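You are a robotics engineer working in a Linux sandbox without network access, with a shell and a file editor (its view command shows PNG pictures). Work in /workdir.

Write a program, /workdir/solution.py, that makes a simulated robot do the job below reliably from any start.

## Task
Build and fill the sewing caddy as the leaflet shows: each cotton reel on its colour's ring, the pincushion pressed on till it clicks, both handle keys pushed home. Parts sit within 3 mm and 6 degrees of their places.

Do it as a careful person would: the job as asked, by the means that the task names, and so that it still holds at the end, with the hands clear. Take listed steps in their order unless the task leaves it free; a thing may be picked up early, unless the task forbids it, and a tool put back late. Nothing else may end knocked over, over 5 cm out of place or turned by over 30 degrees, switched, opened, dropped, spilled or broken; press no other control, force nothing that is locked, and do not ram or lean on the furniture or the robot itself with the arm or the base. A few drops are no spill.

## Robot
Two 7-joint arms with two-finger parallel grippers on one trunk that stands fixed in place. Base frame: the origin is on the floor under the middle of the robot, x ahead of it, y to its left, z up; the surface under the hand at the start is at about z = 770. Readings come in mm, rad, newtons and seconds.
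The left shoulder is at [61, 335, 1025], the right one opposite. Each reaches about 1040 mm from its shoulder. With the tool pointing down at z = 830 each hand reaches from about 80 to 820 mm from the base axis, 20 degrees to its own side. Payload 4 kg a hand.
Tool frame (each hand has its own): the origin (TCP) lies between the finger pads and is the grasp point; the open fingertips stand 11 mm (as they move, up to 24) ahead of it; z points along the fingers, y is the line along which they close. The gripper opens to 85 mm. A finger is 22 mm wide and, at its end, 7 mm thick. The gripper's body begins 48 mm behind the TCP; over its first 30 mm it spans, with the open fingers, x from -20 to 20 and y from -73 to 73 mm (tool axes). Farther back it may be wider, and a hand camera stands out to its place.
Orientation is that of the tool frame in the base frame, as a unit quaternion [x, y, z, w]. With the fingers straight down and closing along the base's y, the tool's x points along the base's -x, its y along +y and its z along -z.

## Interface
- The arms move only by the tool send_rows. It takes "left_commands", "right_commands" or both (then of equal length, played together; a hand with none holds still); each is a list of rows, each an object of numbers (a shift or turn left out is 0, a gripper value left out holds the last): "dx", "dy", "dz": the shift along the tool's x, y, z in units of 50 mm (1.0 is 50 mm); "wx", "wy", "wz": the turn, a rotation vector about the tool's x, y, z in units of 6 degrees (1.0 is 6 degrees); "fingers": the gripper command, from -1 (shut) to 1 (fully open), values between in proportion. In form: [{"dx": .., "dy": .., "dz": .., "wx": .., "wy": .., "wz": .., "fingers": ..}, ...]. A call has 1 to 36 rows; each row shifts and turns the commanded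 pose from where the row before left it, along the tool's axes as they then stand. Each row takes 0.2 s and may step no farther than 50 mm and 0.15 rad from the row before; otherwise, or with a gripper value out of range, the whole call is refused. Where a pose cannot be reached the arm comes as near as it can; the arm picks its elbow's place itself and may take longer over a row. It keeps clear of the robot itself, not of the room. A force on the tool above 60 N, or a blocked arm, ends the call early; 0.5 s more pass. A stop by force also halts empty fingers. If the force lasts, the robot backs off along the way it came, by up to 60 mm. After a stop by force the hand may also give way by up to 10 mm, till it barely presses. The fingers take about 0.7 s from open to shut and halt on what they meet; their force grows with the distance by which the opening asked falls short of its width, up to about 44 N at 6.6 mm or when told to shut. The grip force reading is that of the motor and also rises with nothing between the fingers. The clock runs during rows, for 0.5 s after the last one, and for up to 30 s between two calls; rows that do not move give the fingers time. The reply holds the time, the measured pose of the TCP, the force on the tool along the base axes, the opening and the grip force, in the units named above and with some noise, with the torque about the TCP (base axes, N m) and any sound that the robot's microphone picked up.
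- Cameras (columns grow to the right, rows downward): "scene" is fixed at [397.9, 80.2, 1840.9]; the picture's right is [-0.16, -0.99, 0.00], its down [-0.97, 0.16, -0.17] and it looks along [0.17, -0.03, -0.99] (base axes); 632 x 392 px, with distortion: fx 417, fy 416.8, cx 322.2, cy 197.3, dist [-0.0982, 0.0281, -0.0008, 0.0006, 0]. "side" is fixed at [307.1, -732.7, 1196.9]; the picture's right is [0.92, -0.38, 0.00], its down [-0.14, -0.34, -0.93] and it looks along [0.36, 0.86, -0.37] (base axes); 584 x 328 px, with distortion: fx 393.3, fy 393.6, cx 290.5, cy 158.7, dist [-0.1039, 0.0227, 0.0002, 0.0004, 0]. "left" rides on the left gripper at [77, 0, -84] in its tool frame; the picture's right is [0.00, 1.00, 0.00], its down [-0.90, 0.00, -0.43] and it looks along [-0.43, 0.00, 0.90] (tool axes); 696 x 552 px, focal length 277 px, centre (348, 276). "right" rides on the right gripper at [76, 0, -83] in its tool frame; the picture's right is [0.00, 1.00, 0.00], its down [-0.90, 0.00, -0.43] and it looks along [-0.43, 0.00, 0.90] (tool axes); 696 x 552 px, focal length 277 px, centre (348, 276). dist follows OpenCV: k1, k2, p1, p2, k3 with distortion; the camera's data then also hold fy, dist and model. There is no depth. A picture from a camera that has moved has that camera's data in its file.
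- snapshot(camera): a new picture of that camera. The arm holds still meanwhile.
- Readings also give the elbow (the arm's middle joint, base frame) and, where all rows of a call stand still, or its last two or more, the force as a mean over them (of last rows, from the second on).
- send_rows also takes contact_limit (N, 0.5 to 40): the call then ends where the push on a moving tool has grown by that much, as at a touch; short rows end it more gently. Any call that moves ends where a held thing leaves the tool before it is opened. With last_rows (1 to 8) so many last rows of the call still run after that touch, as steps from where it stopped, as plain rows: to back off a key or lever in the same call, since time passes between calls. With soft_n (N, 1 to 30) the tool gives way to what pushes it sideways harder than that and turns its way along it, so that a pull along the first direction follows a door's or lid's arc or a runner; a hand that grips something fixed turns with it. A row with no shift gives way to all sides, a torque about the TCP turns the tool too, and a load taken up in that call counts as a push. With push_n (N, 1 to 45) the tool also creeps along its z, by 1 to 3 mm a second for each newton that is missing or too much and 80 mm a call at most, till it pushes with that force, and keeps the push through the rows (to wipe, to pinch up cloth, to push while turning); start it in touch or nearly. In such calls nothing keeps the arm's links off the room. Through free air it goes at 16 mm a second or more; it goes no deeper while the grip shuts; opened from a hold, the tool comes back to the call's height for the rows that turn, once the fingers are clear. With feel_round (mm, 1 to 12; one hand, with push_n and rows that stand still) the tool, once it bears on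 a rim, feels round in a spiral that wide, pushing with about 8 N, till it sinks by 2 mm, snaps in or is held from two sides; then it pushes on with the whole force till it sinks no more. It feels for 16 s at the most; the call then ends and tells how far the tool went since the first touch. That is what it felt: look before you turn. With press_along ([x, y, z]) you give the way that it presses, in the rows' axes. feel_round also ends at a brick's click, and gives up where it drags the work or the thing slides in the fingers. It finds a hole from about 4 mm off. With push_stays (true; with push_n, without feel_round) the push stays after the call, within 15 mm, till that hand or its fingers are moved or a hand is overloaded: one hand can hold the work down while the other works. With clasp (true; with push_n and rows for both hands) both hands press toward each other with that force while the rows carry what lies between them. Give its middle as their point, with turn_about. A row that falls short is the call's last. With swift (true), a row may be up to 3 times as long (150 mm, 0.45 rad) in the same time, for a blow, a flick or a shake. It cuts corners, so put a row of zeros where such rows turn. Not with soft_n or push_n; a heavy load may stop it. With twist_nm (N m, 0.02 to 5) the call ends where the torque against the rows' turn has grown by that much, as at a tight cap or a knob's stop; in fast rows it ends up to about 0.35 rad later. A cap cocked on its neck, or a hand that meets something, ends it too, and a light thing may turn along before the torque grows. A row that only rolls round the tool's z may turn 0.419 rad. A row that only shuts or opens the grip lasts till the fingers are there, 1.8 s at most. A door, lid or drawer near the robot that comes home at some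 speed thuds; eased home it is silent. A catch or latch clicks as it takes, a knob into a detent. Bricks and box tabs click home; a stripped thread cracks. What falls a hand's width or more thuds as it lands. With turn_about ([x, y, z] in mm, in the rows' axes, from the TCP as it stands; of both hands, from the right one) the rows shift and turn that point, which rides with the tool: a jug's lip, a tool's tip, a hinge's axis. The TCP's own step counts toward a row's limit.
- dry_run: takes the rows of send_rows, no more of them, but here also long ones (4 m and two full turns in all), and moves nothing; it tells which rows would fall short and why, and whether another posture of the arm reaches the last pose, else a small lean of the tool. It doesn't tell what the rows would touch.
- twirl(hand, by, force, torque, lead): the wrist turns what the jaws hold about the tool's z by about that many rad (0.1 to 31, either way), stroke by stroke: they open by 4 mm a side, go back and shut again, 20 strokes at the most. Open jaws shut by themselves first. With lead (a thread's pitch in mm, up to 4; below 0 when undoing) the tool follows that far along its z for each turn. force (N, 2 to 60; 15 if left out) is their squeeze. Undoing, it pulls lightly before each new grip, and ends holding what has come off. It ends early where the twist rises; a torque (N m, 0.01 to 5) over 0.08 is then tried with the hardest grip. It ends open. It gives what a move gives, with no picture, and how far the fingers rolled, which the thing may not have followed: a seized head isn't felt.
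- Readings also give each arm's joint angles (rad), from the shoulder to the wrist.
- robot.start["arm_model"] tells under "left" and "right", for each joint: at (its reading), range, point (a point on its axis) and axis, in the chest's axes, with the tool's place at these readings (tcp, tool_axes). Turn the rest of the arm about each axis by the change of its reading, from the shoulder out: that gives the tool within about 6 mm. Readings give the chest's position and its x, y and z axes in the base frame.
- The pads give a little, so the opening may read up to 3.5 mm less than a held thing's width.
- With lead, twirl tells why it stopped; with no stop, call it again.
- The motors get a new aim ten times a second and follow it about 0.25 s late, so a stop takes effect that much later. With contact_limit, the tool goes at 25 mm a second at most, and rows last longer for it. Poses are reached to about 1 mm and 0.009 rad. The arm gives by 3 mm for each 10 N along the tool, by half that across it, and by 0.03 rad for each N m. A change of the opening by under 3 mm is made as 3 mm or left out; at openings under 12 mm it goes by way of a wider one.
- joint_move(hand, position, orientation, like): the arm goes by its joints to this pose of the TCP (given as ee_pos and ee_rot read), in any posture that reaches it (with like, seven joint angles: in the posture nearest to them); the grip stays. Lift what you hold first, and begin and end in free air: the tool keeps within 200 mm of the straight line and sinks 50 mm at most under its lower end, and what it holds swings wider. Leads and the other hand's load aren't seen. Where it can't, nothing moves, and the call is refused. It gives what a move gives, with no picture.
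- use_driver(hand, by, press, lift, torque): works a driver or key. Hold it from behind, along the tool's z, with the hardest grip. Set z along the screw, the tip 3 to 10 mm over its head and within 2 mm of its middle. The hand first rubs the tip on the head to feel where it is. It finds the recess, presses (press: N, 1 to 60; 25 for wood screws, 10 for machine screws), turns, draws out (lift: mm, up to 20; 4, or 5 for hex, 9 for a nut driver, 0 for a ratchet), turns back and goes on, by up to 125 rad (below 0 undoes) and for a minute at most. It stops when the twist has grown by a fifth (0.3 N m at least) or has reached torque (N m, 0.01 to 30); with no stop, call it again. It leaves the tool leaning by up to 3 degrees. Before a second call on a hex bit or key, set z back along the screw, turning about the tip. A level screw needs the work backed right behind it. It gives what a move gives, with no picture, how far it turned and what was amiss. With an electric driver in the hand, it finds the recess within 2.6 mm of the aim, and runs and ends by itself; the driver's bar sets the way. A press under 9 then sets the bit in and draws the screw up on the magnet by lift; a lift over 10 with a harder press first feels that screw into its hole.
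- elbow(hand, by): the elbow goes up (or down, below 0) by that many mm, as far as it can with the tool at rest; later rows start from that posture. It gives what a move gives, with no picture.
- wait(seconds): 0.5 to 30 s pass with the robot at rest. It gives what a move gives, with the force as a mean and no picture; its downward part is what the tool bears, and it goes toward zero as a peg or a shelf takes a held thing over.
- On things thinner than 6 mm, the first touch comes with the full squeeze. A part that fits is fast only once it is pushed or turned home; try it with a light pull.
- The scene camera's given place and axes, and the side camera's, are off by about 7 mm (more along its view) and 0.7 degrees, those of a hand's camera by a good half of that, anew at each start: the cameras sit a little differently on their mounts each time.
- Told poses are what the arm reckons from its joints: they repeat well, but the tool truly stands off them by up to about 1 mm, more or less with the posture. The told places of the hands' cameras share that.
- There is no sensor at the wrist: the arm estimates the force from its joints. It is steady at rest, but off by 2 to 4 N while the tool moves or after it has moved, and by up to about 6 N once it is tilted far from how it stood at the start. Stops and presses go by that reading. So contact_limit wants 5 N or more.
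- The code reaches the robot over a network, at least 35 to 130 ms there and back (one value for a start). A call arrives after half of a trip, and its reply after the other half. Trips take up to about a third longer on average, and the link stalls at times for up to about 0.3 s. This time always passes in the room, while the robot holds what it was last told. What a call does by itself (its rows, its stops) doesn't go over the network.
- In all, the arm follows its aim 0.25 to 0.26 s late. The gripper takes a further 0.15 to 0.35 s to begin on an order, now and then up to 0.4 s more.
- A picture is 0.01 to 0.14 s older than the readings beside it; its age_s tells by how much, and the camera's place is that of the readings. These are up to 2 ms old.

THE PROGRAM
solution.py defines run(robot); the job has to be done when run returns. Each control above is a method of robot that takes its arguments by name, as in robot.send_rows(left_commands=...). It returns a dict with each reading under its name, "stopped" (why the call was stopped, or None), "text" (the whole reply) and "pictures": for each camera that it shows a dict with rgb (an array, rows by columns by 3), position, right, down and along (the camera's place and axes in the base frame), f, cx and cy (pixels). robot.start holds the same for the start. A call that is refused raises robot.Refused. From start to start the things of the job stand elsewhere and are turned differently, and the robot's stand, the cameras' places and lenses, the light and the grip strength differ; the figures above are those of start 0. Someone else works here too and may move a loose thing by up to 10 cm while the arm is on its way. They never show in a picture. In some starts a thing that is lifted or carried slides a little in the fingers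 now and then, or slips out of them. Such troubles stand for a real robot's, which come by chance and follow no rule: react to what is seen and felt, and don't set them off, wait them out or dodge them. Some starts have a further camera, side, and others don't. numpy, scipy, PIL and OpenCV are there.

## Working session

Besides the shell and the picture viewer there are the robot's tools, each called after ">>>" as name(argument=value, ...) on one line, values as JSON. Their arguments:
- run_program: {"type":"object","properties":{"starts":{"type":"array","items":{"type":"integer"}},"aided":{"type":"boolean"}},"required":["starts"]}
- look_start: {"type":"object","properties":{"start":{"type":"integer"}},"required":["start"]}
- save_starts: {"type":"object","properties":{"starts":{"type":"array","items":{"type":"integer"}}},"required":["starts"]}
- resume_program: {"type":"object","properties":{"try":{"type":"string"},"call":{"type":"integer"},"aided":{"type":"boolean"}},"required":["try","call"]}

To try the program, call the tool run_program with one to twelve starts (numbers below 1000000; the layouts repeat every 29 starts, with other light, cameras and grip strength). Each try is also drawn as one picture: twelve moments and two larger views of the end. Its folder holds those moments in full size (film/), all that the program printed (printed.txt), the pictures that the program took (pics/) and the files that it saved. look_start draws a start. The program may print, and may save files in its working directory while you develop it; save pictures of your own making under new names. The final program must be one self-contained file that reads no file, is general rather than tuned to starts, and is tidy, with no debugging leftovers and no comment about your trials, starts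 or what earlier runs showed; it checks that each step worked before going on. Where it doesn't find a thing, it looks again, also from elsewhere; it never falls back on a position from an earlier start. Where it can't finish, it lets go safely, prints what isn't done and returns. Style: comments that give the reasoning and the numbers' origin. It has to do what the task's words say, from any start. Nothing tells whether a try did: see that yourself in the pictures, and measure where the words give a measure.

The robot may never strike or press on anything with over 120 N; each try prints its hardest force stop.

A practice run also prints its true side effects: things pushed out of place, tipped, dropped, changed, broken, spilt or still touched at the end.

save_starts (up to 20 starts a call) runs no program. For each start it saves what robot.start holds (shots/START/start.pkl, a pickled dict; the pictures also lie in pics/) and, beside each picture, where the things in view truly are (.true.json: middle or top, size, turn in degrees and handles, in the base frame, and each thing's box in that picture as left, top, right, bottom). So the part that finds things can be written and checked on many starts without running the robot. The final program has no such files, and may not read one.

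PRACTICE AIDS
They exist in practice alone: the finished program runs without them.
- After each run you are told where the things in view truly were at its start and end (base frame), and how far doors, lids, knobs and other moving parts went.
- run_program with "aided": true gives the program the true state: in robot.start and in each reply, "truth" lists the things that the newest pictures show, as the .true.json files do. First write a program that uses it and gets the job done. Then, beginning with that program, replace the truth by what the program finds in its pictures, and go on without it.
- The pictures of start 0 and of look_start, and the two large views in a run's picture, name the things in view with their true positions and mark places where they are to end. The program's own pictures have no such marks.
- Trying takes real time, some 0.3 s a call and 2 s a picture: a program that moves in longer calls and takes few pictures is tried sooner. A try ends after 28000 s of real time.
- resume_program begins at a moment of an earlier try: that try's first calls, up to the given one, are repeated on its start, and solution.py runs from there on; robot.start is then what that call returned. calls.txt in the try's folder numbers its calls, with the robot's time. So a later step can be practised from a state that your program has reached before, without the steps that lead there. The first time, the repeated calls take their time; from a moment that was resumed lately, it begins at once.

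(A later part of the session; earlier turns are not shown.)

```bash
cd /workdir; cat src/f_room.py src/d_arm.py
```

```text
# ---------------------------------------------------------------- moving among the things

TABLE = 770.0    # the table's height as the task gives it
HOVER = 14.0     # how far over its hole or post a part is lined up


@dataclass
class Target:
    """The poses, all equally good, to which a part may be brought."""
    rest: Rest
    goals: list
    hovers: list     # for each goal, where the last straight stretch begins
    shorts: tuple
    seated: bool
    margin: float = 1.2    # to be kept between the fingers and other things
    landings: dict = field(default_factory=dict)


@dataclass
class Landing:
    cost: float
    goal: np.ndarray
    hover: np.ndarray
    short: float


@dataclass
class Plan:
    cost: float
    arm: Arm
    grasp: Grasp
    pick: np.ndarray    # the part's pose as the grasp takes it
    target: Target


def awkwardness(tool_pose):
    """Some tilt lets the hand's camera look straight down; much of it shortens the pads' contact."""
    tilt = tilt_of(tool_pose)
    return ((tilt - 12) / 20) ** 2 if -56 < tilt < 81 and abs(tool_pose[2, 1]) < 0.6 else math.inf


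def detours(arm, start, goal):
    """Ways from start to goal, as their corners: straight, then over the top, then roundabout."""
    yield [start, goal]
    top = max(start[2, 3], goal[2, 3])

    def corner(pose, height, draw, aside=0.0):
        inward = unit((arm.shoulder - pose[:3, 3]) * [1, 1, 0])
        return shifted(pose, (top + height - pose[2, 3]) * UP + draw * inward + aside * np.cross(UP, inward))

    # Far out the arm can't rise much, so the way may also be drawn in toward the shoulder.
    for height in (0, 25, 50, 80, 110, 150, 200):
        for draws in ((0, 0), (60, 0), (0, 60), (60, 60), (160, 160)):
            yield [start, corner(start, height, draws[0]), corner(goal, height, draws[1]), goal]
    chance = np.random.default_rng(0)
    for _ in range(120):
        yield [start, *[corner(pose, *chance.uniform((-20, -10, -120), (160, 200, 120))) for pose in (start, goal)], goal]


class Room:
    """What stands where, and the ways between."""

    def __init__(self, robot):
        self.robot = robot
        self.arms = Arm(robot, "left"), Arm(robot, "right")
        self.arms[0].other, self.arms[1].other = self.arms[::-1]
        self.base = Thing("base", BASE, frame(z=TABLE + 36))
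        self.racks = Thing("reel rack", REEL_RACK, frame(z=TABLE + 24)), Thing("wood rack", WOOD_RACK, frame(z=TABLE + 26))
        self.steps = kit(*self.racks)
        self.parts = sum(self.steps, [])
        self.fixed = Solids()
        self.skins = {}

    @property
    def things(self):
        return [thing for thing in (self.base, *self.racks, *self.parts) if thing.known]

    def obstacles(self, *without):
        return self.fixed + solids_of(t for t in self.things if t not in without and t.parent not in self.arms)

    def hand_skin(self, opening):
        opening = min(round(opening), 85)
        if opening not in self.skins:
            self.skins[opening] = hand_solids(opening).skin(5.0)
        return self.skins[opening]

    @staticmethod
    def apart(arm, pose, skin, other):
        """How far this arm, at that pose, stays from the other arm's solids."""
        _, wrist, elbow = arm.posture(pose)
        links = np.vstack([np.linspace(wrist[0], elbow[0], 8), np.linspace(elbow[0], arm.shoulder, 8)])
        # The robot itself keeps its links' axes about 150 mm apart.
        return min(other.gap(carry(pose, skin[::3]), 60), other.gap(links, 140) - 80)

    def route(self, arm, start, goal, skin, obstacles, other, strain=4, spare=0):
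        """A way that keeps 12 mm and the spare from the things and 25 from the other arm, as legs, or None.

        Less will do near an end that has less room itself.  The joints' room may lack by strain.
        """
        ends = [obstacles.gap(carry(pose, skin)) for pose in (start, goal)]
        room = min(0, arm.room([start, goal]).min()) - strain
        near = min(25, *[self.apart(arm, pose, skin, other) - 5 for pose in (start, goal)])

        def clear(pose):
            need = min(12 + spare, *[min(gap, 3 + spare) + 0.3 * np.linalg.norm((pose - end)[:2, 3])
                                     for gap, end in zip(ends, (start, goal))])
            return obstacles.gap(carry(pose, skin), 13 + spare) > need - 0.7

        for corners, other_way in itertools.product(detours(arm, start, goal), (False, True)):
            legs = list(zip(corners, corners[1:], [other_way] if len(corners) == 2 else [False, other_way, False]))
            poses = sum((between(a, b, 12, 5, turn) for a, b, turn in legs), [])
            if other_way and abs(wrap(heading_of(goal) - heading_of(start))) < 60 or arm.room(poses).min() < room:
                continue
            if all(map(clear, poses[::4] + poses)) \
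                    and all(self.apart(arm, pose, skin, other) > near for pose in poses[::3]):
                return legs
        return None

    def drive(self, arm, goal, opening=None, may_clear=True):
        """Moves the hand to the goal, and returns whether it got there.  The other arm may have to step back."""
        skin = self.hand_skin(max(arm.width, opening or 0))
        if opening is not None:
            skin = np.vstack([skin, self.hand_skin(min(arm.width, opening))[::2]])
        if arm.load:
            skin = np.vstack([skin, carry(arm.load.local, arm.load.shape.skin)])

        def way(other):
            # A load may slide down in the fingers, so it gets spare room where that can be had.
            # At worst a strained arm falls short, which does no harm.
            wishes = [(4, 9)] * bool(arm.load) + [(4, 0), (70, 0)]
            ways = (self.route(arm, arm.pose, goal, skin, self.obstacles(), other, *wish) for wish in wishes)
            return next(filter(None, ways), None)

        legs = way(Solids())
        if legs and not all(self.apart(arm, pose, skin, arm.other.solids()) > 25
                            for a, b, turn in legs for pose in between(a, b, 30, 12, turn)):
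            if may_clear:
                self.withdraw(arm.other)
            legs = way(arm.other.solids())
        if legs is None:
            arm.balked.append(goal)
            raise Trouble(f"there is no clear way for the {arm.side} hand")
        poses = []
        for a, b, other_way in legs:
            if distance(a, b) > 1 or angle_between(a, b) > 0.2:
                # A row that stands still keeps the arm from cutting the corner.
                poses += between(a, b, 30 if arm.load else 45, 8, other_way) + [b]
        stopped = arm.follow(poses or [goal], opening)
        if stopped and stopped != OUT_OF_REACH:
            raise Trouble(f"the {arm.side} hand was stopped on its way: {stopped}")
        arm.raise_elbow()
        return distance(arm.pose, goal) < 6 and angle_between(arm.pose, goal) < 3

    def travel(self, arm, goal, opening=None, may_clear=True):
        """Takes the hand to the goal, with a fresh start if it falls short or rolls over on the way."""
        if self.drive(arm, goal, opening, may_clear) and (arm.load or not arm.twisted()):
            return
        if may_clear:
            self.withdraw(arm.other)
        if arm.twisted():
            self.withdraw(arm)
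        if not self.drive(arm, goal, opening, may_clear):
            arm.balked.append(goal)
            raise Trouble(f"the {arm.side} hand fell short of where it was to go")

    def withdraw(self, arm):
        """Draws the arm back to its own side, above everything on the table."""
        goal = tool(12 * arm.outward, 0, arm.shoulder * [1, 1, 0] + (400, 100 * arm.outward, TABLE + 270))
        if distance(arm.pose, goal) > 20 and not self.drive(arm, goal, may_clear=False):
            arm.move(shifted(arm.pose, (goal - arm.pose)[2, 3] * UP), step=30)
        # A move by the joints may sink by 50 mm, and the tallest part is 157 mm high.
        if (arm.twisted() or distance(arm.pose, goal) > 20) and arm.pose[2, 3] > TABLE + 220:
            arm.untwist(goal)

    def free(self, arm, pose, margin=15):
        """Whether the empty hand can be at this pose."""
        return arm.room(pose)[0] > 5 and self.obstacles().gap(carry(pose, self.hand_skin(85))) > margin

    def stance(self, arm, tools, raised, opening, obstacles, margin=1.2):
        """The best of the tool poses for this arm, as (cost, index), or None.

        The arm has to reach the raised pose that goes with it too, and to get away upward.
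        """
        tools = np.array(tools)
        room = np.minimum(arm.room(tools), arm.room(raised))
        # The arm is most at ease well within its reach, its hand heading away from its shoulder.
        askew = np.array([wrap(heading_of(pose) - arm.bearing(pose[:3, 3])) for pose in tools])
        costs = np.maximum(45 - np.minimum(room, arm.room(frame(z=60) @ raised)), 0) / 9 + (askew / 70) ** 2
        best, skin = None, self.hand_skin(opening)
        for k in np.argsort(costs):
            if best and costs[k] >= best[0]:
                break
            if room[k] < 0:
                continue
            gap = obstacles.gap(carry(tools[k], skin), 4)
            if gap > margin:
                gap = min(gap, *[obstacles.gap(carry(shifted(tools[k], z * UP), skin), 4) for z in (15, 35)])
            if gap > margin and not (best and best[0] < costs[k] + 4 - gap):
                best = costs[k] + 4 - gap, k
        return best

    def seating(self, part):
        """The part's seat as a target."""
        rest, travel = part.kind.rests[0], part.kind.travel
        goals = [self.base.pose @ part.seat @ turn for turn in rest.alike]
        back, up = (travel + 5, HOVER) if part.shape is KEY else (travel, HOVER)
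        return Target(rest, goals, [shifted(part.short_of(goal, back), up * UP) for goal in goals], part.kind.shorts, True)

    def clearing(self, part, rest):
        """The roomiest spots of bare table between the robot and the kit, as a target."""
        others = solids_of(thing for thing in self.things if thing is not part)
        # The table begins some 300 mm before the robot; both arms reach best in the middle.
        spots = [np.array([x, y, TABLE]) for x in range(380, 620, 20) for y in range(-380, 381, 20)]
        spots.sort(key=lambda spot: 0.12 * math.hypot(spot[0] - 450, spot[1]) - others.gap(spot[None], 90))
        chosen = []
        for spot in spots:
            if len(chosen) < 3 and all(np.linalg.norm(spot - other) > 140 for other in chosen):
                chosen.append(spot)
        turns = range(0, 360, 30 if rest.period > ROUND else ROUND)
        goals = [frame(*spot, yaw=yaw) @ rest.pose for spot in chosen for yaw in turns]
        goals = [goal for goal in goals if others.gap(carry(goal, part.shape.skin)) > 12]
        return Target(rest, goals, [shifted(goal, 25 * UP) for goal in goals], (0, 3), False)

    def landing(self, arm, part, grasp, target):
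        """How this arm best brings the part to the target in this grasp, or None."""
        if (arm, grasp) not in target.landings:
            target.landings[arm, grasp] = None
            for short in target.shorts if target.goals and awkwardness(target.goals[0] @ grasp.pose) < math.inf else ():
                ends = [part.short_of(goal, short) if target.seated else shifted(goal, short * UP) for goal in target.goals]
                best = self.stance(arm, np.array(ends) @ grasp.pose, np.array(target.hovers) @ grasp.pose,
                                   grasp.width + 6, self.obstacles(part), target.margin)
                if best:
                    cost, k = best
                    target.landings[arm, grasp] = Landing(cost + (short - target.shorts[0]) / 2, target.goals[k], target.hovers[k], short)
                    break
        return target.landings[arm, grasp]

    def footing(self, arm, grasp, picks, obstacles):
        """The best of a part's equal poses for this arm to take it in this grasp, as in stance."""
        # The fingertips may come right down to what the part lies on: they feel their way there.
        tools = frame(z=3) @ picks @ grasp.pose
        return self.stance(arm, tools, frame(z=35) @ tools, grasp.width + grasp.play, obstacles)

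    def blocker(self, part):
        """The neighbour that has to go before any hand can take the part, or None."""
        picks = np.array([part.pose @ turn for turn in part.rest.alike])
        near = [other for other in self.parts if other.known and other is not part and other.parent is not self.base]
        near.sort(key=lambda other: other.solids().gap(part.skin(), 200))
        for count in range(min(5, len(near) + 1)):
            obstacles = self.obstacles(part, *near[:count])
            if any(self.footing(arm, grasp, picks, obstacles) for grasp in part.rest.grasps for arm in self.arms):
                return near[count - 1] if count else None
        return None

    def plan(self, part, pose, rest, target, routed=True):
        """The easiest way for one hand to take the part from this pose to the target, or None."""
        def least(grasp):
            return grasp.cost + awkwardness(pose @ grasp.pose) + awkwardness(target.goals[0] @ grasp.pose)

        obstacles, best = self.obstacles(part), None
        picks = np.array([pose @ turn for turn in rest.alike])
        for grasp, arm in itertools.product(sorted(rest.grasps, key=least) if target.goals else (), self.arms):
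            if least(grasp) >= (best.cost if best else math.inf):
                break
            put = (grasp.final or not target.seated) and self.landing(arm, part, grasp, target)
            pick = put and self.footing(arm, grasp, picks, obstacles)
            if not pick or (best and best.cost <= least(grasp) + pick[0] + put.cost):
                continue
            skin = np.vstack([self.hand_skin(grasp.width), carry(inverse(grasp.pose), part.shape.skin)])
            start = frame(z=38) @ picks[pick[1]] @ grasp.pose
            if not routed or self.route(arm, start, put.hover @ grasp.pose, skin, obstacles, Solids()):
                best = Plan(least(grasp) + pick[0] + put.cost, arm, grasp, picks[pick[1]], target)
                if not routed:
                    break
        return best

    def plan_relay(self, part):
        """A way to a clear spot where the part lies better for the rest of its way, or None."""
        seat, rests = self.seating(part), part.kind.rests
        targets = [self.clearing(part, rest) for rest in rests[:rests.index(part.rest) + 1] if rest.steady]
        for target in targets:
            onward = [k for k, goal in enumerate(target.goals) if self.plan(part, goal, target.rest, seat, routed=False)]
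            good = Target(target.rest, [target.goals[k] for k in onward], [target.hovers[k] for k in onward], target.shorts, False)
            plan = self.plan(part, part.pose, part.rest, good)
            if plan:
                return plan
        return next(filter(None, (self.plan(part, part.pose, part.rest, target) for target in targets)), None)


# ---------------------------------------------------------------- the arms

OUT_OF_REACH = "it is out of reach"


def between(a, b, length, angle, other_way=False):
    """Poses from a (left out) to b, at most length and angle apart.

    The change of heading is made about the vertical, so that an upright load stays upright.
    """
    yaw = wrap(heading_of(b) - heading_of(a))
    if other_way:
        yaw -= math.copysign(360, yaw)
    rest = turn_between(a, frame(yaw=-yaw) @ b)
    count = math.ceil(max(distance(a, b) / length, (abs(yaw) + np.degrees(np.linalg.norm(rest))) / angle, 1))
    shares = np.arange(1, count + 1)[:, None] / count
    poses = np.tile(np.eye(4), (count, 1, 1))
    poses[:, :3, :3] = (Rotation.from_rotvec(shares * math.radians(yaw) * UP).as_matrix() @ a[:3, :3]
                        @ Rotation.from_rotvec(shares * rest).as_matrix())
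    poses[:, :3, 3] = a[:3, 3] + shares * (b[:3, 3] - a[:3, 3])
    return list(poses)


class Arm:
    """One arm.  Each move starts from the measured pose, so it also takes out the last one's error."""

    def __init__(self, robot, side):
        self.robot, self.side = robot, side
        self.other = self.load = None
        self.hold = 0.0    # the opening at which the fingers took the load
        self.clicked = False
        self.balked = []    # poses that it has failed to reach
        self.outward = 1 if side == "left" else -1
        self.read(robot.start)
        model = robot.start["arm_model"][side]
        joints = np.array(model["point"] + [model["tcp"]]) @ np.array(robot.start["chest axes"])
        joints += robot.start["chest position"]
        self.shoulder = np.append(joints[0, :2], joints[1, 2])
        self.upper, self.fore, self.wrist = np.linalg.norm(np.diff(joints[[1, 3, 5, 7]], axis=0), axis=1)
        camera, picture = np.eye(4), robot.start["pictures"][side]
        camera[:3, :3] = Rotation.from_matrix(np.column_stack(
            [picture[axis] for axis in ("right", "down", "along")])).as_matrix()
        camera[:3, 3] = picture["position"]
        self.mount = inverse(self.pose) @ camera
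        # The given centre counts from the picture's corner, array indices from a pixel's middle.
        self.lens = (picture["f"], np.array([picture["cx"], picture["cy"]]) - 0.5,
                     np.array(picture["rgb"].shape[1::-1]))

    def read(self, reply):
        self.pose = np.eye(4)
        self.pose[:3, :3] = Rotation.from_quat(reply[self.side + "_ee_rot"]).as_matrix()
        self.pose[:3, 3] = reply[self.side + "_ee_pos"]
        self.force = np.array(reply[self.side + "_wrist_force"])
        self.elbow = np.array(reply[self.side + "_elbow"])
        self.joints = np.array(reply[self.side + "_joint angles"])
        self.width = min(max(reply[self.side + "_gripper_width"], 0.0), 85.4)

    def send(self, rows, **options):
        """Plays the rows; returns why they were cut short, or None."""
        for first in range(0, len(rows), 36):
            self.noted = rows[first:first + 36], options  #dev
            reply = self.robot.send_rows(**{self.side + "_commands": rows[first:first + 36]}, **options)
            self.heed(reply)
            if "left the tool" in (reply["stopped"] or "") and self.load:
                self.send([{}] * 3)
            if reply["stopped"] or "out of reach" in reply["text"]:
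                return reply["stopped"] or OUT_OF_REACH
        return None

    def heed(self, reply):
        """Takes in a reply: both arms' readings, a click, a lost load."""
        self.read(reply)
        self.other.read(reply)
        self.clicked |= "heard: snap" in reply["text"]
        log_send(self, reply)  #dev
        for arm in (self, self.other):
            # Told to shut, the fingers close as soon as nothing is between them.
            if arm.load and arm.width < arm.hold - 3.5:
                part, arm.load = arm.load, None
                part.lose()
                arm.grip(arm.hold + 7)
                raise Trouble(f"the {part.name} slipped out of the {arm.side} hand")

    def raise_elbow(self):
        """Left to itself the elbow wanders, till a joint is at its end; all plans take it to be up."""
        top = self.posture(self.pose)[2][0]
        if math.dist(top, self.elbow) > 70:
            self.noted = [], {"elbow": round(math.dist(top, self.elbow))}  #dev
            self.heed(self.robot.elbow(hand=self.side, by=max(top[2] - self.elbow[2], 0) + 5))

    def twisted(self):
        """Whether shoulder or wrist is rolled over: the same reach, but with a joint near its end."""
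        first, second, third, _, fifth, sixth, _ = self.joints
        return max(abs(first), abs(third)) > 1.9 or second < -0.3 or abs(fifth) > 2.4 or sixth < 0

    def untwist(self, goal):
        """Goes by the joints to a pose high over the table, and there into the plainest posture."""
        bearing = self.bearing(goal[:3, 3])
        first, last = -self.outward * np.radians([bearing, wrap(heading_of(goal) - bearing)])
        self.noted = [], {"untwist": 1}  #dev
        with contextlib.suppress(self.robot.Refused):
            self.heed(self.robot.joint_move(
                hand=self.side, position=goal[:3, 3].tolist(),
                orientation=Rotation.from_matrix(goal[:3, :3]).as_quat().tolist(),
                like=[first, 0.4, 0, 1.4, 0, 1.3, last]))

    def follow(self, poses, opening=None, **options):
        rows = []
        self.goal = poses[-1]  #dev
        for a, b in zip([self.pose] + poses, poses):
            # A row counts in units of 50 mm and of 6 degrees.
            step = np.concatenate([(inverse(a) @ b)[:3, 3] / 50, np.degrees(turn_between(a, b)) / 6])
            rows.append(dict(zip(("dx", "dy", "dz", "wx", "wy", "wz"), step.tolist())))
        if opening is not None:
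            rows[0]["fingers"] = min(opening / 42.5 - 1, 1.0)
        return self.send(rows, **options)

    def move(self, goal, step=10.0, **options):
        return self.follow(between(self.pose, goal, step, 3.0), **options)

    def settle(self, goal, within=0.5):
        """Joint friction leaves up to a millimetre of a move undone: ask again for the rest."""
        for _ in range(3):
            stopped = self.move(goal, contact_limit=8)
            if stopped or (np.linalg.norm((self.pose - goal)[:2, 3]) < within
                           and angle_between(self.pose, goal) < 0.5):
                break
        return stopped

    def grip(self, opening):
        row = {"fingers": min(opening / 42.5 - 1, 1.0)}
        if self.send([row]):
            self.send([row] * 5)

    def press(self, way, force, rows=4, **options):
        along = (self.pose[:3, :3].T @ way).tolist()
        return self.send([{}] * rows, push_n=force, press_along=along, **options)

    def solids(self):
        wrist = carry(self.pose, [0, 0, -self.wrist])
        return (hand_solids(self.width).at(self.pose) + strut(wrist, self.elbow, 45, 45, True)
                + strut(self.elbow, self.shoulder, 50, 50, True))

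    def facing(self, point, heading, tilt, away):
        """The pose from which the camera has the point so far away, in the clear part of its picture."""
        pose = tool(heading, tilt)
        sight = pose[:3, :3] @ self.mount[:3, :3] @ unit(np.array([0, -0.35, 1]))
        return shifted(pose, point - away * sight - pose[:3, :3] @ self.mount[:3, 3])

    def bearing(self, point):
        return math.degrees(math.atan2(point[1] - self.shoulder[1], point[0] - self.shoulder[0]))

    def posture(self, poses):
        """For each tool pose: the room left to the joints (below 0: out of reach), wrist and elbow.

        The elbow is taken to be up.  Room is in mm of reach, with 100 mm to a joint's radian.
        """
        poses = np.reshape(poses, (-1, 4, 4))
        fingers = poses[:, :3, 2]
        wrist = poses[:, :3, 3] - self.wrist * fingers
        span = np.linalg.norm(wrist - self.shoulder, axis=1, keepdims=True)
        out = (wrist - self.shoulder) / span
        hinge = unit(np.cross(UP, out))
        along = (self.upper ** 2 - self.fore ** 2 + span ** 2) / (2 * span)
        lift = np.sqrt(np.maximum(self.upper ** 2 - along ** 2, 0))
        elbow = self.shoulder + along * out + lift * np.cross(out, hinge)
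        forearm = unit(wrist - elbow)
        bend = unit(np.cross(forearm, fingers))
        roll, flex, spin = (np.arccos(np.clip(np.sum(a * b, 1), -1, 1))
                            for a, b in ((hinge, bend), (forearm, fingers), (-bend, poses[:, :3, 1])))
        ahead = np.sum((elbow - self.shoulder) * np.cross(hinge, UP), 1)
        # The wrist keeps before the trunk, and farther still before the other shoulder.
        x, y, _ = (wrist - self.shoulder).T
        before = x - 130 - 0.3 * np.maximum(-self.outward * y - 400, 0)
        # It bends to 2.04 rad and rolls and spins to 3.05.  A straight wrist or a plumb upper arm
        # lines two joints up, and these may then flip over.
        room = np.min([self.upper + self.fore - 12 - span[:, 0], span[:, 0] - 280, ahead - 15, before,
                       100 * (1.95 - flex), 200 * (flex - 0.33), 100 * (2.2 - roll), 100 * (2.5 - spin)], 0)
        return room, wrist, elbow

    def room(self, poses):
        """As in posture, but none within 15 mm and 15 degrees of a pose that the arm has balked at."""
        poses = np.reshape(poses, (-1, 4, 4))
        room = self.posture(poses)[0]
        for pose in self.balked:
            near = np.linalg.norm((poses - pose)[:, :3, 3], axis=1) < 15
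            near &= np.sum(poses[:, :3, :3] * pose[:3, :3], (1, 2)) > 1 + 2 * math.cos(math.radians(15))
            room[near] = np.minimum(room[near], -1)
        return room
```

```bash
cd /workdir; cat src/e_steps.py src/z_dev.py
```

```text
# ---------------------------------------------------------------- the leaflet's steps

@dataclass(eq=False)
class Grasp:
    pose: np.ndarray    # of the tool, in the frame of what it holds
    width: float
    cost: float = 0.0
    low: float = math.inf    # the fingertips' height over the foot of what it holds
    play: float = 10.0       # how much wider than the part the fingers come down
    final: bool = True       # whether it will do for seating the part


def grasps(headings, width, low, depth, at=(0, 0), cost=0.0, tilts=range(-40, 51, 5), **more):
    """Grasps with the fingertips' lowest corner at height low.

    The pads lie over the point at with the spot that is depth behind their tips.
    """
    found = []
    for heading, tilt in itertools.product(headings, tilts):
        # A pad is 22 mm wide, so a tilt lowers one of its corners.
        height = low + depth * math.cos(math.radians(tilt)) + 11 * abs(math.sin(math.radians(tilt)))
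        pose = tool(heading, tilt, (*at, height)) @ frame(z=depth - fingertip(width))
        found.append(Grasp(pose, width, cost, low, **more))
    return found


class Rest:
    """A way for a part to stand or lie on a flat top, and the grasps that it then offers."""

    def __init__(self, pose, period, offered, steady=True):
        self.pose = pose        # of the part, in a frame on that top
        self.period = period    # turned about the vertical by this much, it is the same again
        self.steady = steady    # whether it can be set down so
        self.alike = [inverse(pose) @ frame(yaw=yaw) @ pose for yaw in range(0, 360, period)]
        self.grasps = [replace(grasp, pose=inverse(pose) @ grasp.pose) for grasp in offered]


ROUND = 10    # the period of round things: fine enough to choose a heading for the hand


def standing(period, offered, steady=True):
    return Rest(frame(), period, offered, steady)


def fallen(shape, turn, period, low, across, spots=(0,), endwise=None):
    """The part turned over, with its middle above the origin.

    It offers grasps across its y, where it is so wide, at the spots along its x.  Against a
    wall, a grasp from end to end may serve, or one with the fingers barely open.
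    """
    pose = turn @ frame(*-shape.middle)
    pose[2, 3] -= carry(pose, shape.skin)[:, 2].min()
    corner = carry(pose, shape.skin).max(0)
    offers = [((0, 180), across, spot, abs(spot - spots[0]) / 20) for spot in spots]
    offers += [((90, -90), endwise, 0, 6)] if endwise else []
    offered = []
    for (headings, width, spot, cost), play in itertools.product(offers, (10, 4)):
        pad = np.array([(x, 0, fingertip(width) - back) for x in range(-11, 12) for back in range(12)])
        # A hand that leans one way as it takes the part and the other way as it lets go turns it
        # through a right angle.  Only a corner of each pad then touches, and must not miss.
        for grasp in grasps(headings, width, low, 3, (spot, 0), cost + 10 - play, range(-50, 61, 5), play=play):
            points = carry(grasp.pose, pad)
            touch, inner = points[points[:, 2] < corner[2]].mean(0), np.maximum(corner - 4, 0)
            offered.append(replace(grasp, pose=shifted(grasp.pose, (np.clip(touch, -inner, inner) - touch) * [1, 1, 0])))
    return Rest(pose, period, offered)


@dataclass(eq=False)
class Kind:
    shape: Shape
    travel: float    # from where the part meets its hole or post to where it is home
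    shorts: tuple    # how far before that it may be let go, if the fingers have no room
    rests: list      # as in the caddy first, then the fewer quarter turns from that the earlier


TOPPLED, UPSIDE_DOWN = frame(pitch=90), frame(pitch=180)
KINDS = {
    "divider": Kind(DIVIDER, 19, (0, 5, 10), [
        standing(180, grasps([90], 5, 21.5, 7) + grasps([90], 5, 21.5, 7, (0, -18), cost=3)
                 + grasps([0], 73, 21.5, 6, cost=8), steady=False),
        fallen(DIVIDER, TOPPLED, 180, 0.8, 73, (9, 0), 36)]),
    "ribbon spool": Kind(RIBBON, 30, (8, 12, 18), [
        standing(ROUND, grasps([0], 44.4, 10, 4)),
        fallen(RIBBON, TOPPLED, 180, 12, 44.4, (6, 0), 24)]),
    "thimble": Kind(THIMBLE, 15, (0, 4, 8), [
        standing(ROUND, grasps([0], 19, 4, 8)),
        fallen(THIMBLE, frame(pitch=96), 360, 1.5, 19, (0,), 23),
        fallen(THIMBLE, UPSIDE_DOWN, ROUND, 10, 20)]),
    "pincushion": Kind(CUSHION, 7.5, (0, 3), [
        standing(ROUND, grasps([0], 43, 18, 3)),
        fallen(CUSHION, TOPPLED, 360, 11, 43, (-2, -9), 43),
        fallen(CUSHION, UPSIDE_DOWN, ROUND, 20, 43)]),
    "pin": Kind(PIN, 23.5, (0, 6, 12), [
        standing(ROUND, grasps([0], 6, 54, 14), steady=False),
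        fallen(PIN, TOPPLED, 180, 0.5, 6, (26, 36, 14, 2))]),
    "reel": Kind(REEL, 61.5, (0, 15, 30), [
        standing(ROUND, grasps([0], 30, 30, 9) + grasps([0], 30, 37, 6, cost=3)),
        fallen(REEL, TOPPLED, 180, 5, 30, (20, 0), 52)]),
    "upright": Kind(UPRIGHT, 26, (0, 10), [
        standing(180, grasps([90], 12, 98, 14) + grasps([0], 32, 92, 12, cost=2)),
        fallen(UPRIGHT, TOPPLED, 360, 1.2, 32, (25, 0, -30, -62)),
        fallen(UPRIGHT, TOPPLED @ frame(yaw=90), 360, 6, 12, (25, 0, -30, -62))]),
    "handle bar": Kind(BAR, 31, (0,), [
        standing(180, grasps([0], 34, -4, 8) + grasps([0], 34, 1, 6, cost=2) + [
            grasp for x in (-138, -100, -50, 50, 100, 138)
            for grasp in grasps([0], 34, 1, 6, (x, 0), abs(x) / 10, (0, 15, 30), final=False)])]),
    "key": Kind(KEY, 24, (12, 15, 18), [
        standing(360, grasps([0, 180], 16, 2.5, 4, (-2, 0))),
        fallen(KEY, frame(pitch=-90), 360, 1.2, 16, (0, -4), 15),
        fallen(KEY, frame(roll=90), 360, 1.2, 15, (-12, -8)),
        fallen(KEY, frame(roll=-90), 360, 1.2, 15, (-12, -8)),
        fallen(KEY, frame(roll=180), 360, 1.2, 16, (-12, -8))]),
}


class Part(Thing):
    """A part of the kit, with its seat: the pose in the base's frame in which it is home."""

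    def __init__(self, name, rack, place, seat):
        self.kind = KINDS[name]
        super().__init__(name, self.kind.shape, place, rack)
        self.seat, self.rest = seat, self.kind.rests[0]
        self.done = False
        self.clicked = False
        self.berth = rack, place
        self.origin = None    # its pose and rest when a hand last went for it
        self.target = None    # where it is being carried
        self.attempts = 0     # how often it has been offered to its seat in the present grasp
        self.phantoms = []    # poses in which it seemed to be, but the fingers didn't find it
        self.tint = None      # a reel's colour

    def lose(self):
        """Its whereabouts are unknown from now on; its pose is where it was last."""
        self.put(self.pose, None)
        self.known = self.done = False

    def pivot(self):
        """A frame in the part's middle whose z is up as the part rests."""
        pivot = inverse(self.rest.pose)
        pivot[:3, 3] = self.shape.middle
        return pivot

    def short_of(self, goal, short):
        """The pose so far before the goal: a key goes home along its shank, all else straight down."""
        return shifted(goal, -short * goal[:3, 0] if self.shape is KEY else short * UP)


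def kit(reel_rack, wood_rack):
    """The leaflet's steps in their order, with each part where its rack has a place for it."""
    return [
        [Part("divider", wood_rack, frame(x, -5, -12), frame(side * SLOT_X, POST_Y, -19))
         for x, side in ((-10, 1), (-70, -1))],
        *[[Part(name, reel_rack, frame(x, -95), frame(post, POST_Y, POCKET_FLOOR))]
          for name, x, post in (("ribbon spool", 72, 71), ("thimble", 0, 0), ("pincushion", -72, -71))],
        [Part("pin", reel_rack, frame(42 * k, 100, -19), frame(x, RING_Y, -23.5))
         for k, x in zip(range(-2, 3), RING_X)],
        [Part("reel", reel_rack, frame(*place), frame(x, RING_Y))
         for place, x in zip(((0, -25), (-36, 35), (72, -25), (-72, -25), (36, 35)), RING_X)],
        [Part("upright", wood_rack, frame(x, 85, -20), frame(side * MORTISE_X, 0, -26))
         for x, side in ((-10, 1), (-70, -1))],
        [Part("handle bar", wood_rack, frame(68, 0, 10, 90), frame(z=SHOULDER_Z))],
        # A key is home when its head meets the tenon: half a tenon and half a head before its middle.
        [Part("key", wood_rack, frame(x, -104, 0, 90), frame(yaw=yaw) @ frame(MORTISE_X - 14, 0, SHOULDER_Z + 12))
         for x, yaw in ((-10, 0), (-70, 180))]]




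import pickle, time, traceback
np.set_printoptions(suppress=True, precision=2, linewidth=250)
_T0 = time.time()
_VIEWS = []
_CALLS = [0]
def log(*a):
    with open('log.txt', 'a') as f: print(*[round(x, 2) if isinstance(x, float) else x for x in a], file=f)
def show(T):
    return "(%.2f %.2f %.2f | %.2f %.2f %.2f)" % (*T[:3, 3], *Rotation.from_matrix(T[:3, :3]).as_euler('ZYX', degrees=True))
def log_send(arm, reply):
    rows, options = arm.noted
    goal = getattr(arm, 'goal', None); arm.goal = None
    extra = [l for l in reply['text'].split('\n') if not l.startswith(('left_', 'right_', 'chest', 'time_s', 'left joints', 'right joints'))]
    err = '' if goal is None else 'err %s %.2f' % ((arm.pose - goal)[:3, 3].round(1), angle_between(arm.pose, goal))
    r, w, e = arm.posture(arm.pose)
    extra = [x.replace("the force on the tool changed by as much as was asked; the commanded pose now lies on the row's line, as far along as the tool got", 'CONTACT') for x in extra]
    log('   .', _CALLS[0], arm.side[0], len(rows), {k: v for k, v in options.items() if k != 'press_along'} or '', arm.pose[:3, 3].round(1), err, 'F', arm.force, 'w', arm.width, reply[arm.side + '_grasp_force'],
        'room %.0f elb %.0f' % (r[0], np.linalg.norm(e[0] - arm.elbow)), 'q', np.round(arm.joints, 1), 't', reply['time_s'], '%.0f' % (time.time() - _T0), extra or '')
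def keep_view(view):
    view.number = len(_VIEWS); _VIEWS.append(1)
    log('   view', view.number, view.arm.side)
    pickle.dump(dict(call=_CALLS[0], tool=view.tool, local=view.local, side=view.arm.side, width=view.arm.width,
                     robot=(view.robot.poses, view.robot.halves, view.robot.rounds)), open('v%03d.pkl' % view.number, 'wb'))
_SHAPES = {id(v): k for k, v in list(globals().items()) if isinstance(v, Shape)}
def keep_state(job, views, part):
    T = [job.base, *job.racks, *job.parts]
    pickle.dump(dict(views=[(v.number, v.local) for v in views], part=T.index(part), table=TABLE, fixed=(job.fixed.poses, job.fixed.halves, job.fixed.rounds),
                     arms=[dict(mount=a.mount, hold=a.hold, load=T.index(a.load) if a.load else None, clicked=a.clicked) for a in job.arms],
                     more=[dict(known=t.known, **(dict(done=t.done, seat=t.seat, rest=t.kind.rests.index(t.rest), tint=t.tint, origin=t.origin and (t.origin[0], t.kind.rests.index(t.origin[1]))) if isinstance(t, Part) else {})) for t in T],
                     things=[(t.name, _SHAPES[id(t.shape)], t.pose, T.index(t.parent) if t.parent in T else getattr(t.parent, 'side', None)) for t in T]),
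                open('s%03d.pkl' % views[0].number if views else 'x%03d.pkl' % _CALLS[0], 'wb'))
def log_trouble(job, trouble):
    log('TROUBLE', trouble, 'call', _CALLS[0])
    keep_state(job, [], job.parts[0])
def log_end(job):
    log('RESULT', [p.name for p in job.parts if not p.done])
def give_way(job, step):
    for p in step:
        if not p.done:
            log('GAVE UP', p.name)
            if not p.known: p.put(frame(0, 2000, 0), None); p.known = True
    return step[0].shape not in (UPRIGHT, BAR)
DROP = {}
_RNG = [None]
def picked(arm):
    part = arm.load
    if _RNG[0] is None: _RNG[0] = np.random.default_rng(int(abs(arm.robot.start['left_ee_pos'][0] * 10 + arm.robot.start['pictures']['left']['position'][1] * 100)))
    arm.countdown = None
    if not hasattr(part, 'tested'):
        part.tested = True
        if _RNG[0].random() < DROP.get(part.name, 0): arm.countdown = int(_RNG[0].integers(2, 17))
_send = Arm.send
def _dropping(arm, rows, **options):
    n = getattr(arm, 'countdown', None)
    if n is None or not arm.load or options: arm.countdown = None; return _send(arm, rows, **options)
    if n >= len(rows): arm.countdown -= len(rows); return _send(arm, rows, **options)
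    arm.countdown = None
    rows = [dict(r) for r in rows[:n + 2]]; rows[n]['fingers'] = min((arm.hold + 8) / 42.5 - 1, 1.0)
    log('DROPPING', arm.load.name, n)
    _send(arm, rows + [{}] * 2)
    return _send(arm, [{'fingers': -1}])
Arm.send = _dropping
class _Counted:
    def __init__(self, robot): self._r = robot
    def __getattr__(self, k):
        f = getattr(self._r, k)
        if k in ('start', 'Refused'): return f
        def g(*a, **kw):
            _CALLS[0] += 1
            return f(*a, **kw)
        return g
_run = run
def run(robot):
    try: _run(_Counted(robot))
    except Exception:
        log(traceback.format_exc()); print(traceback.format_exc()[-600:])
    log('END real', time.time() - _T0, 'cpu', time.process_time())
```

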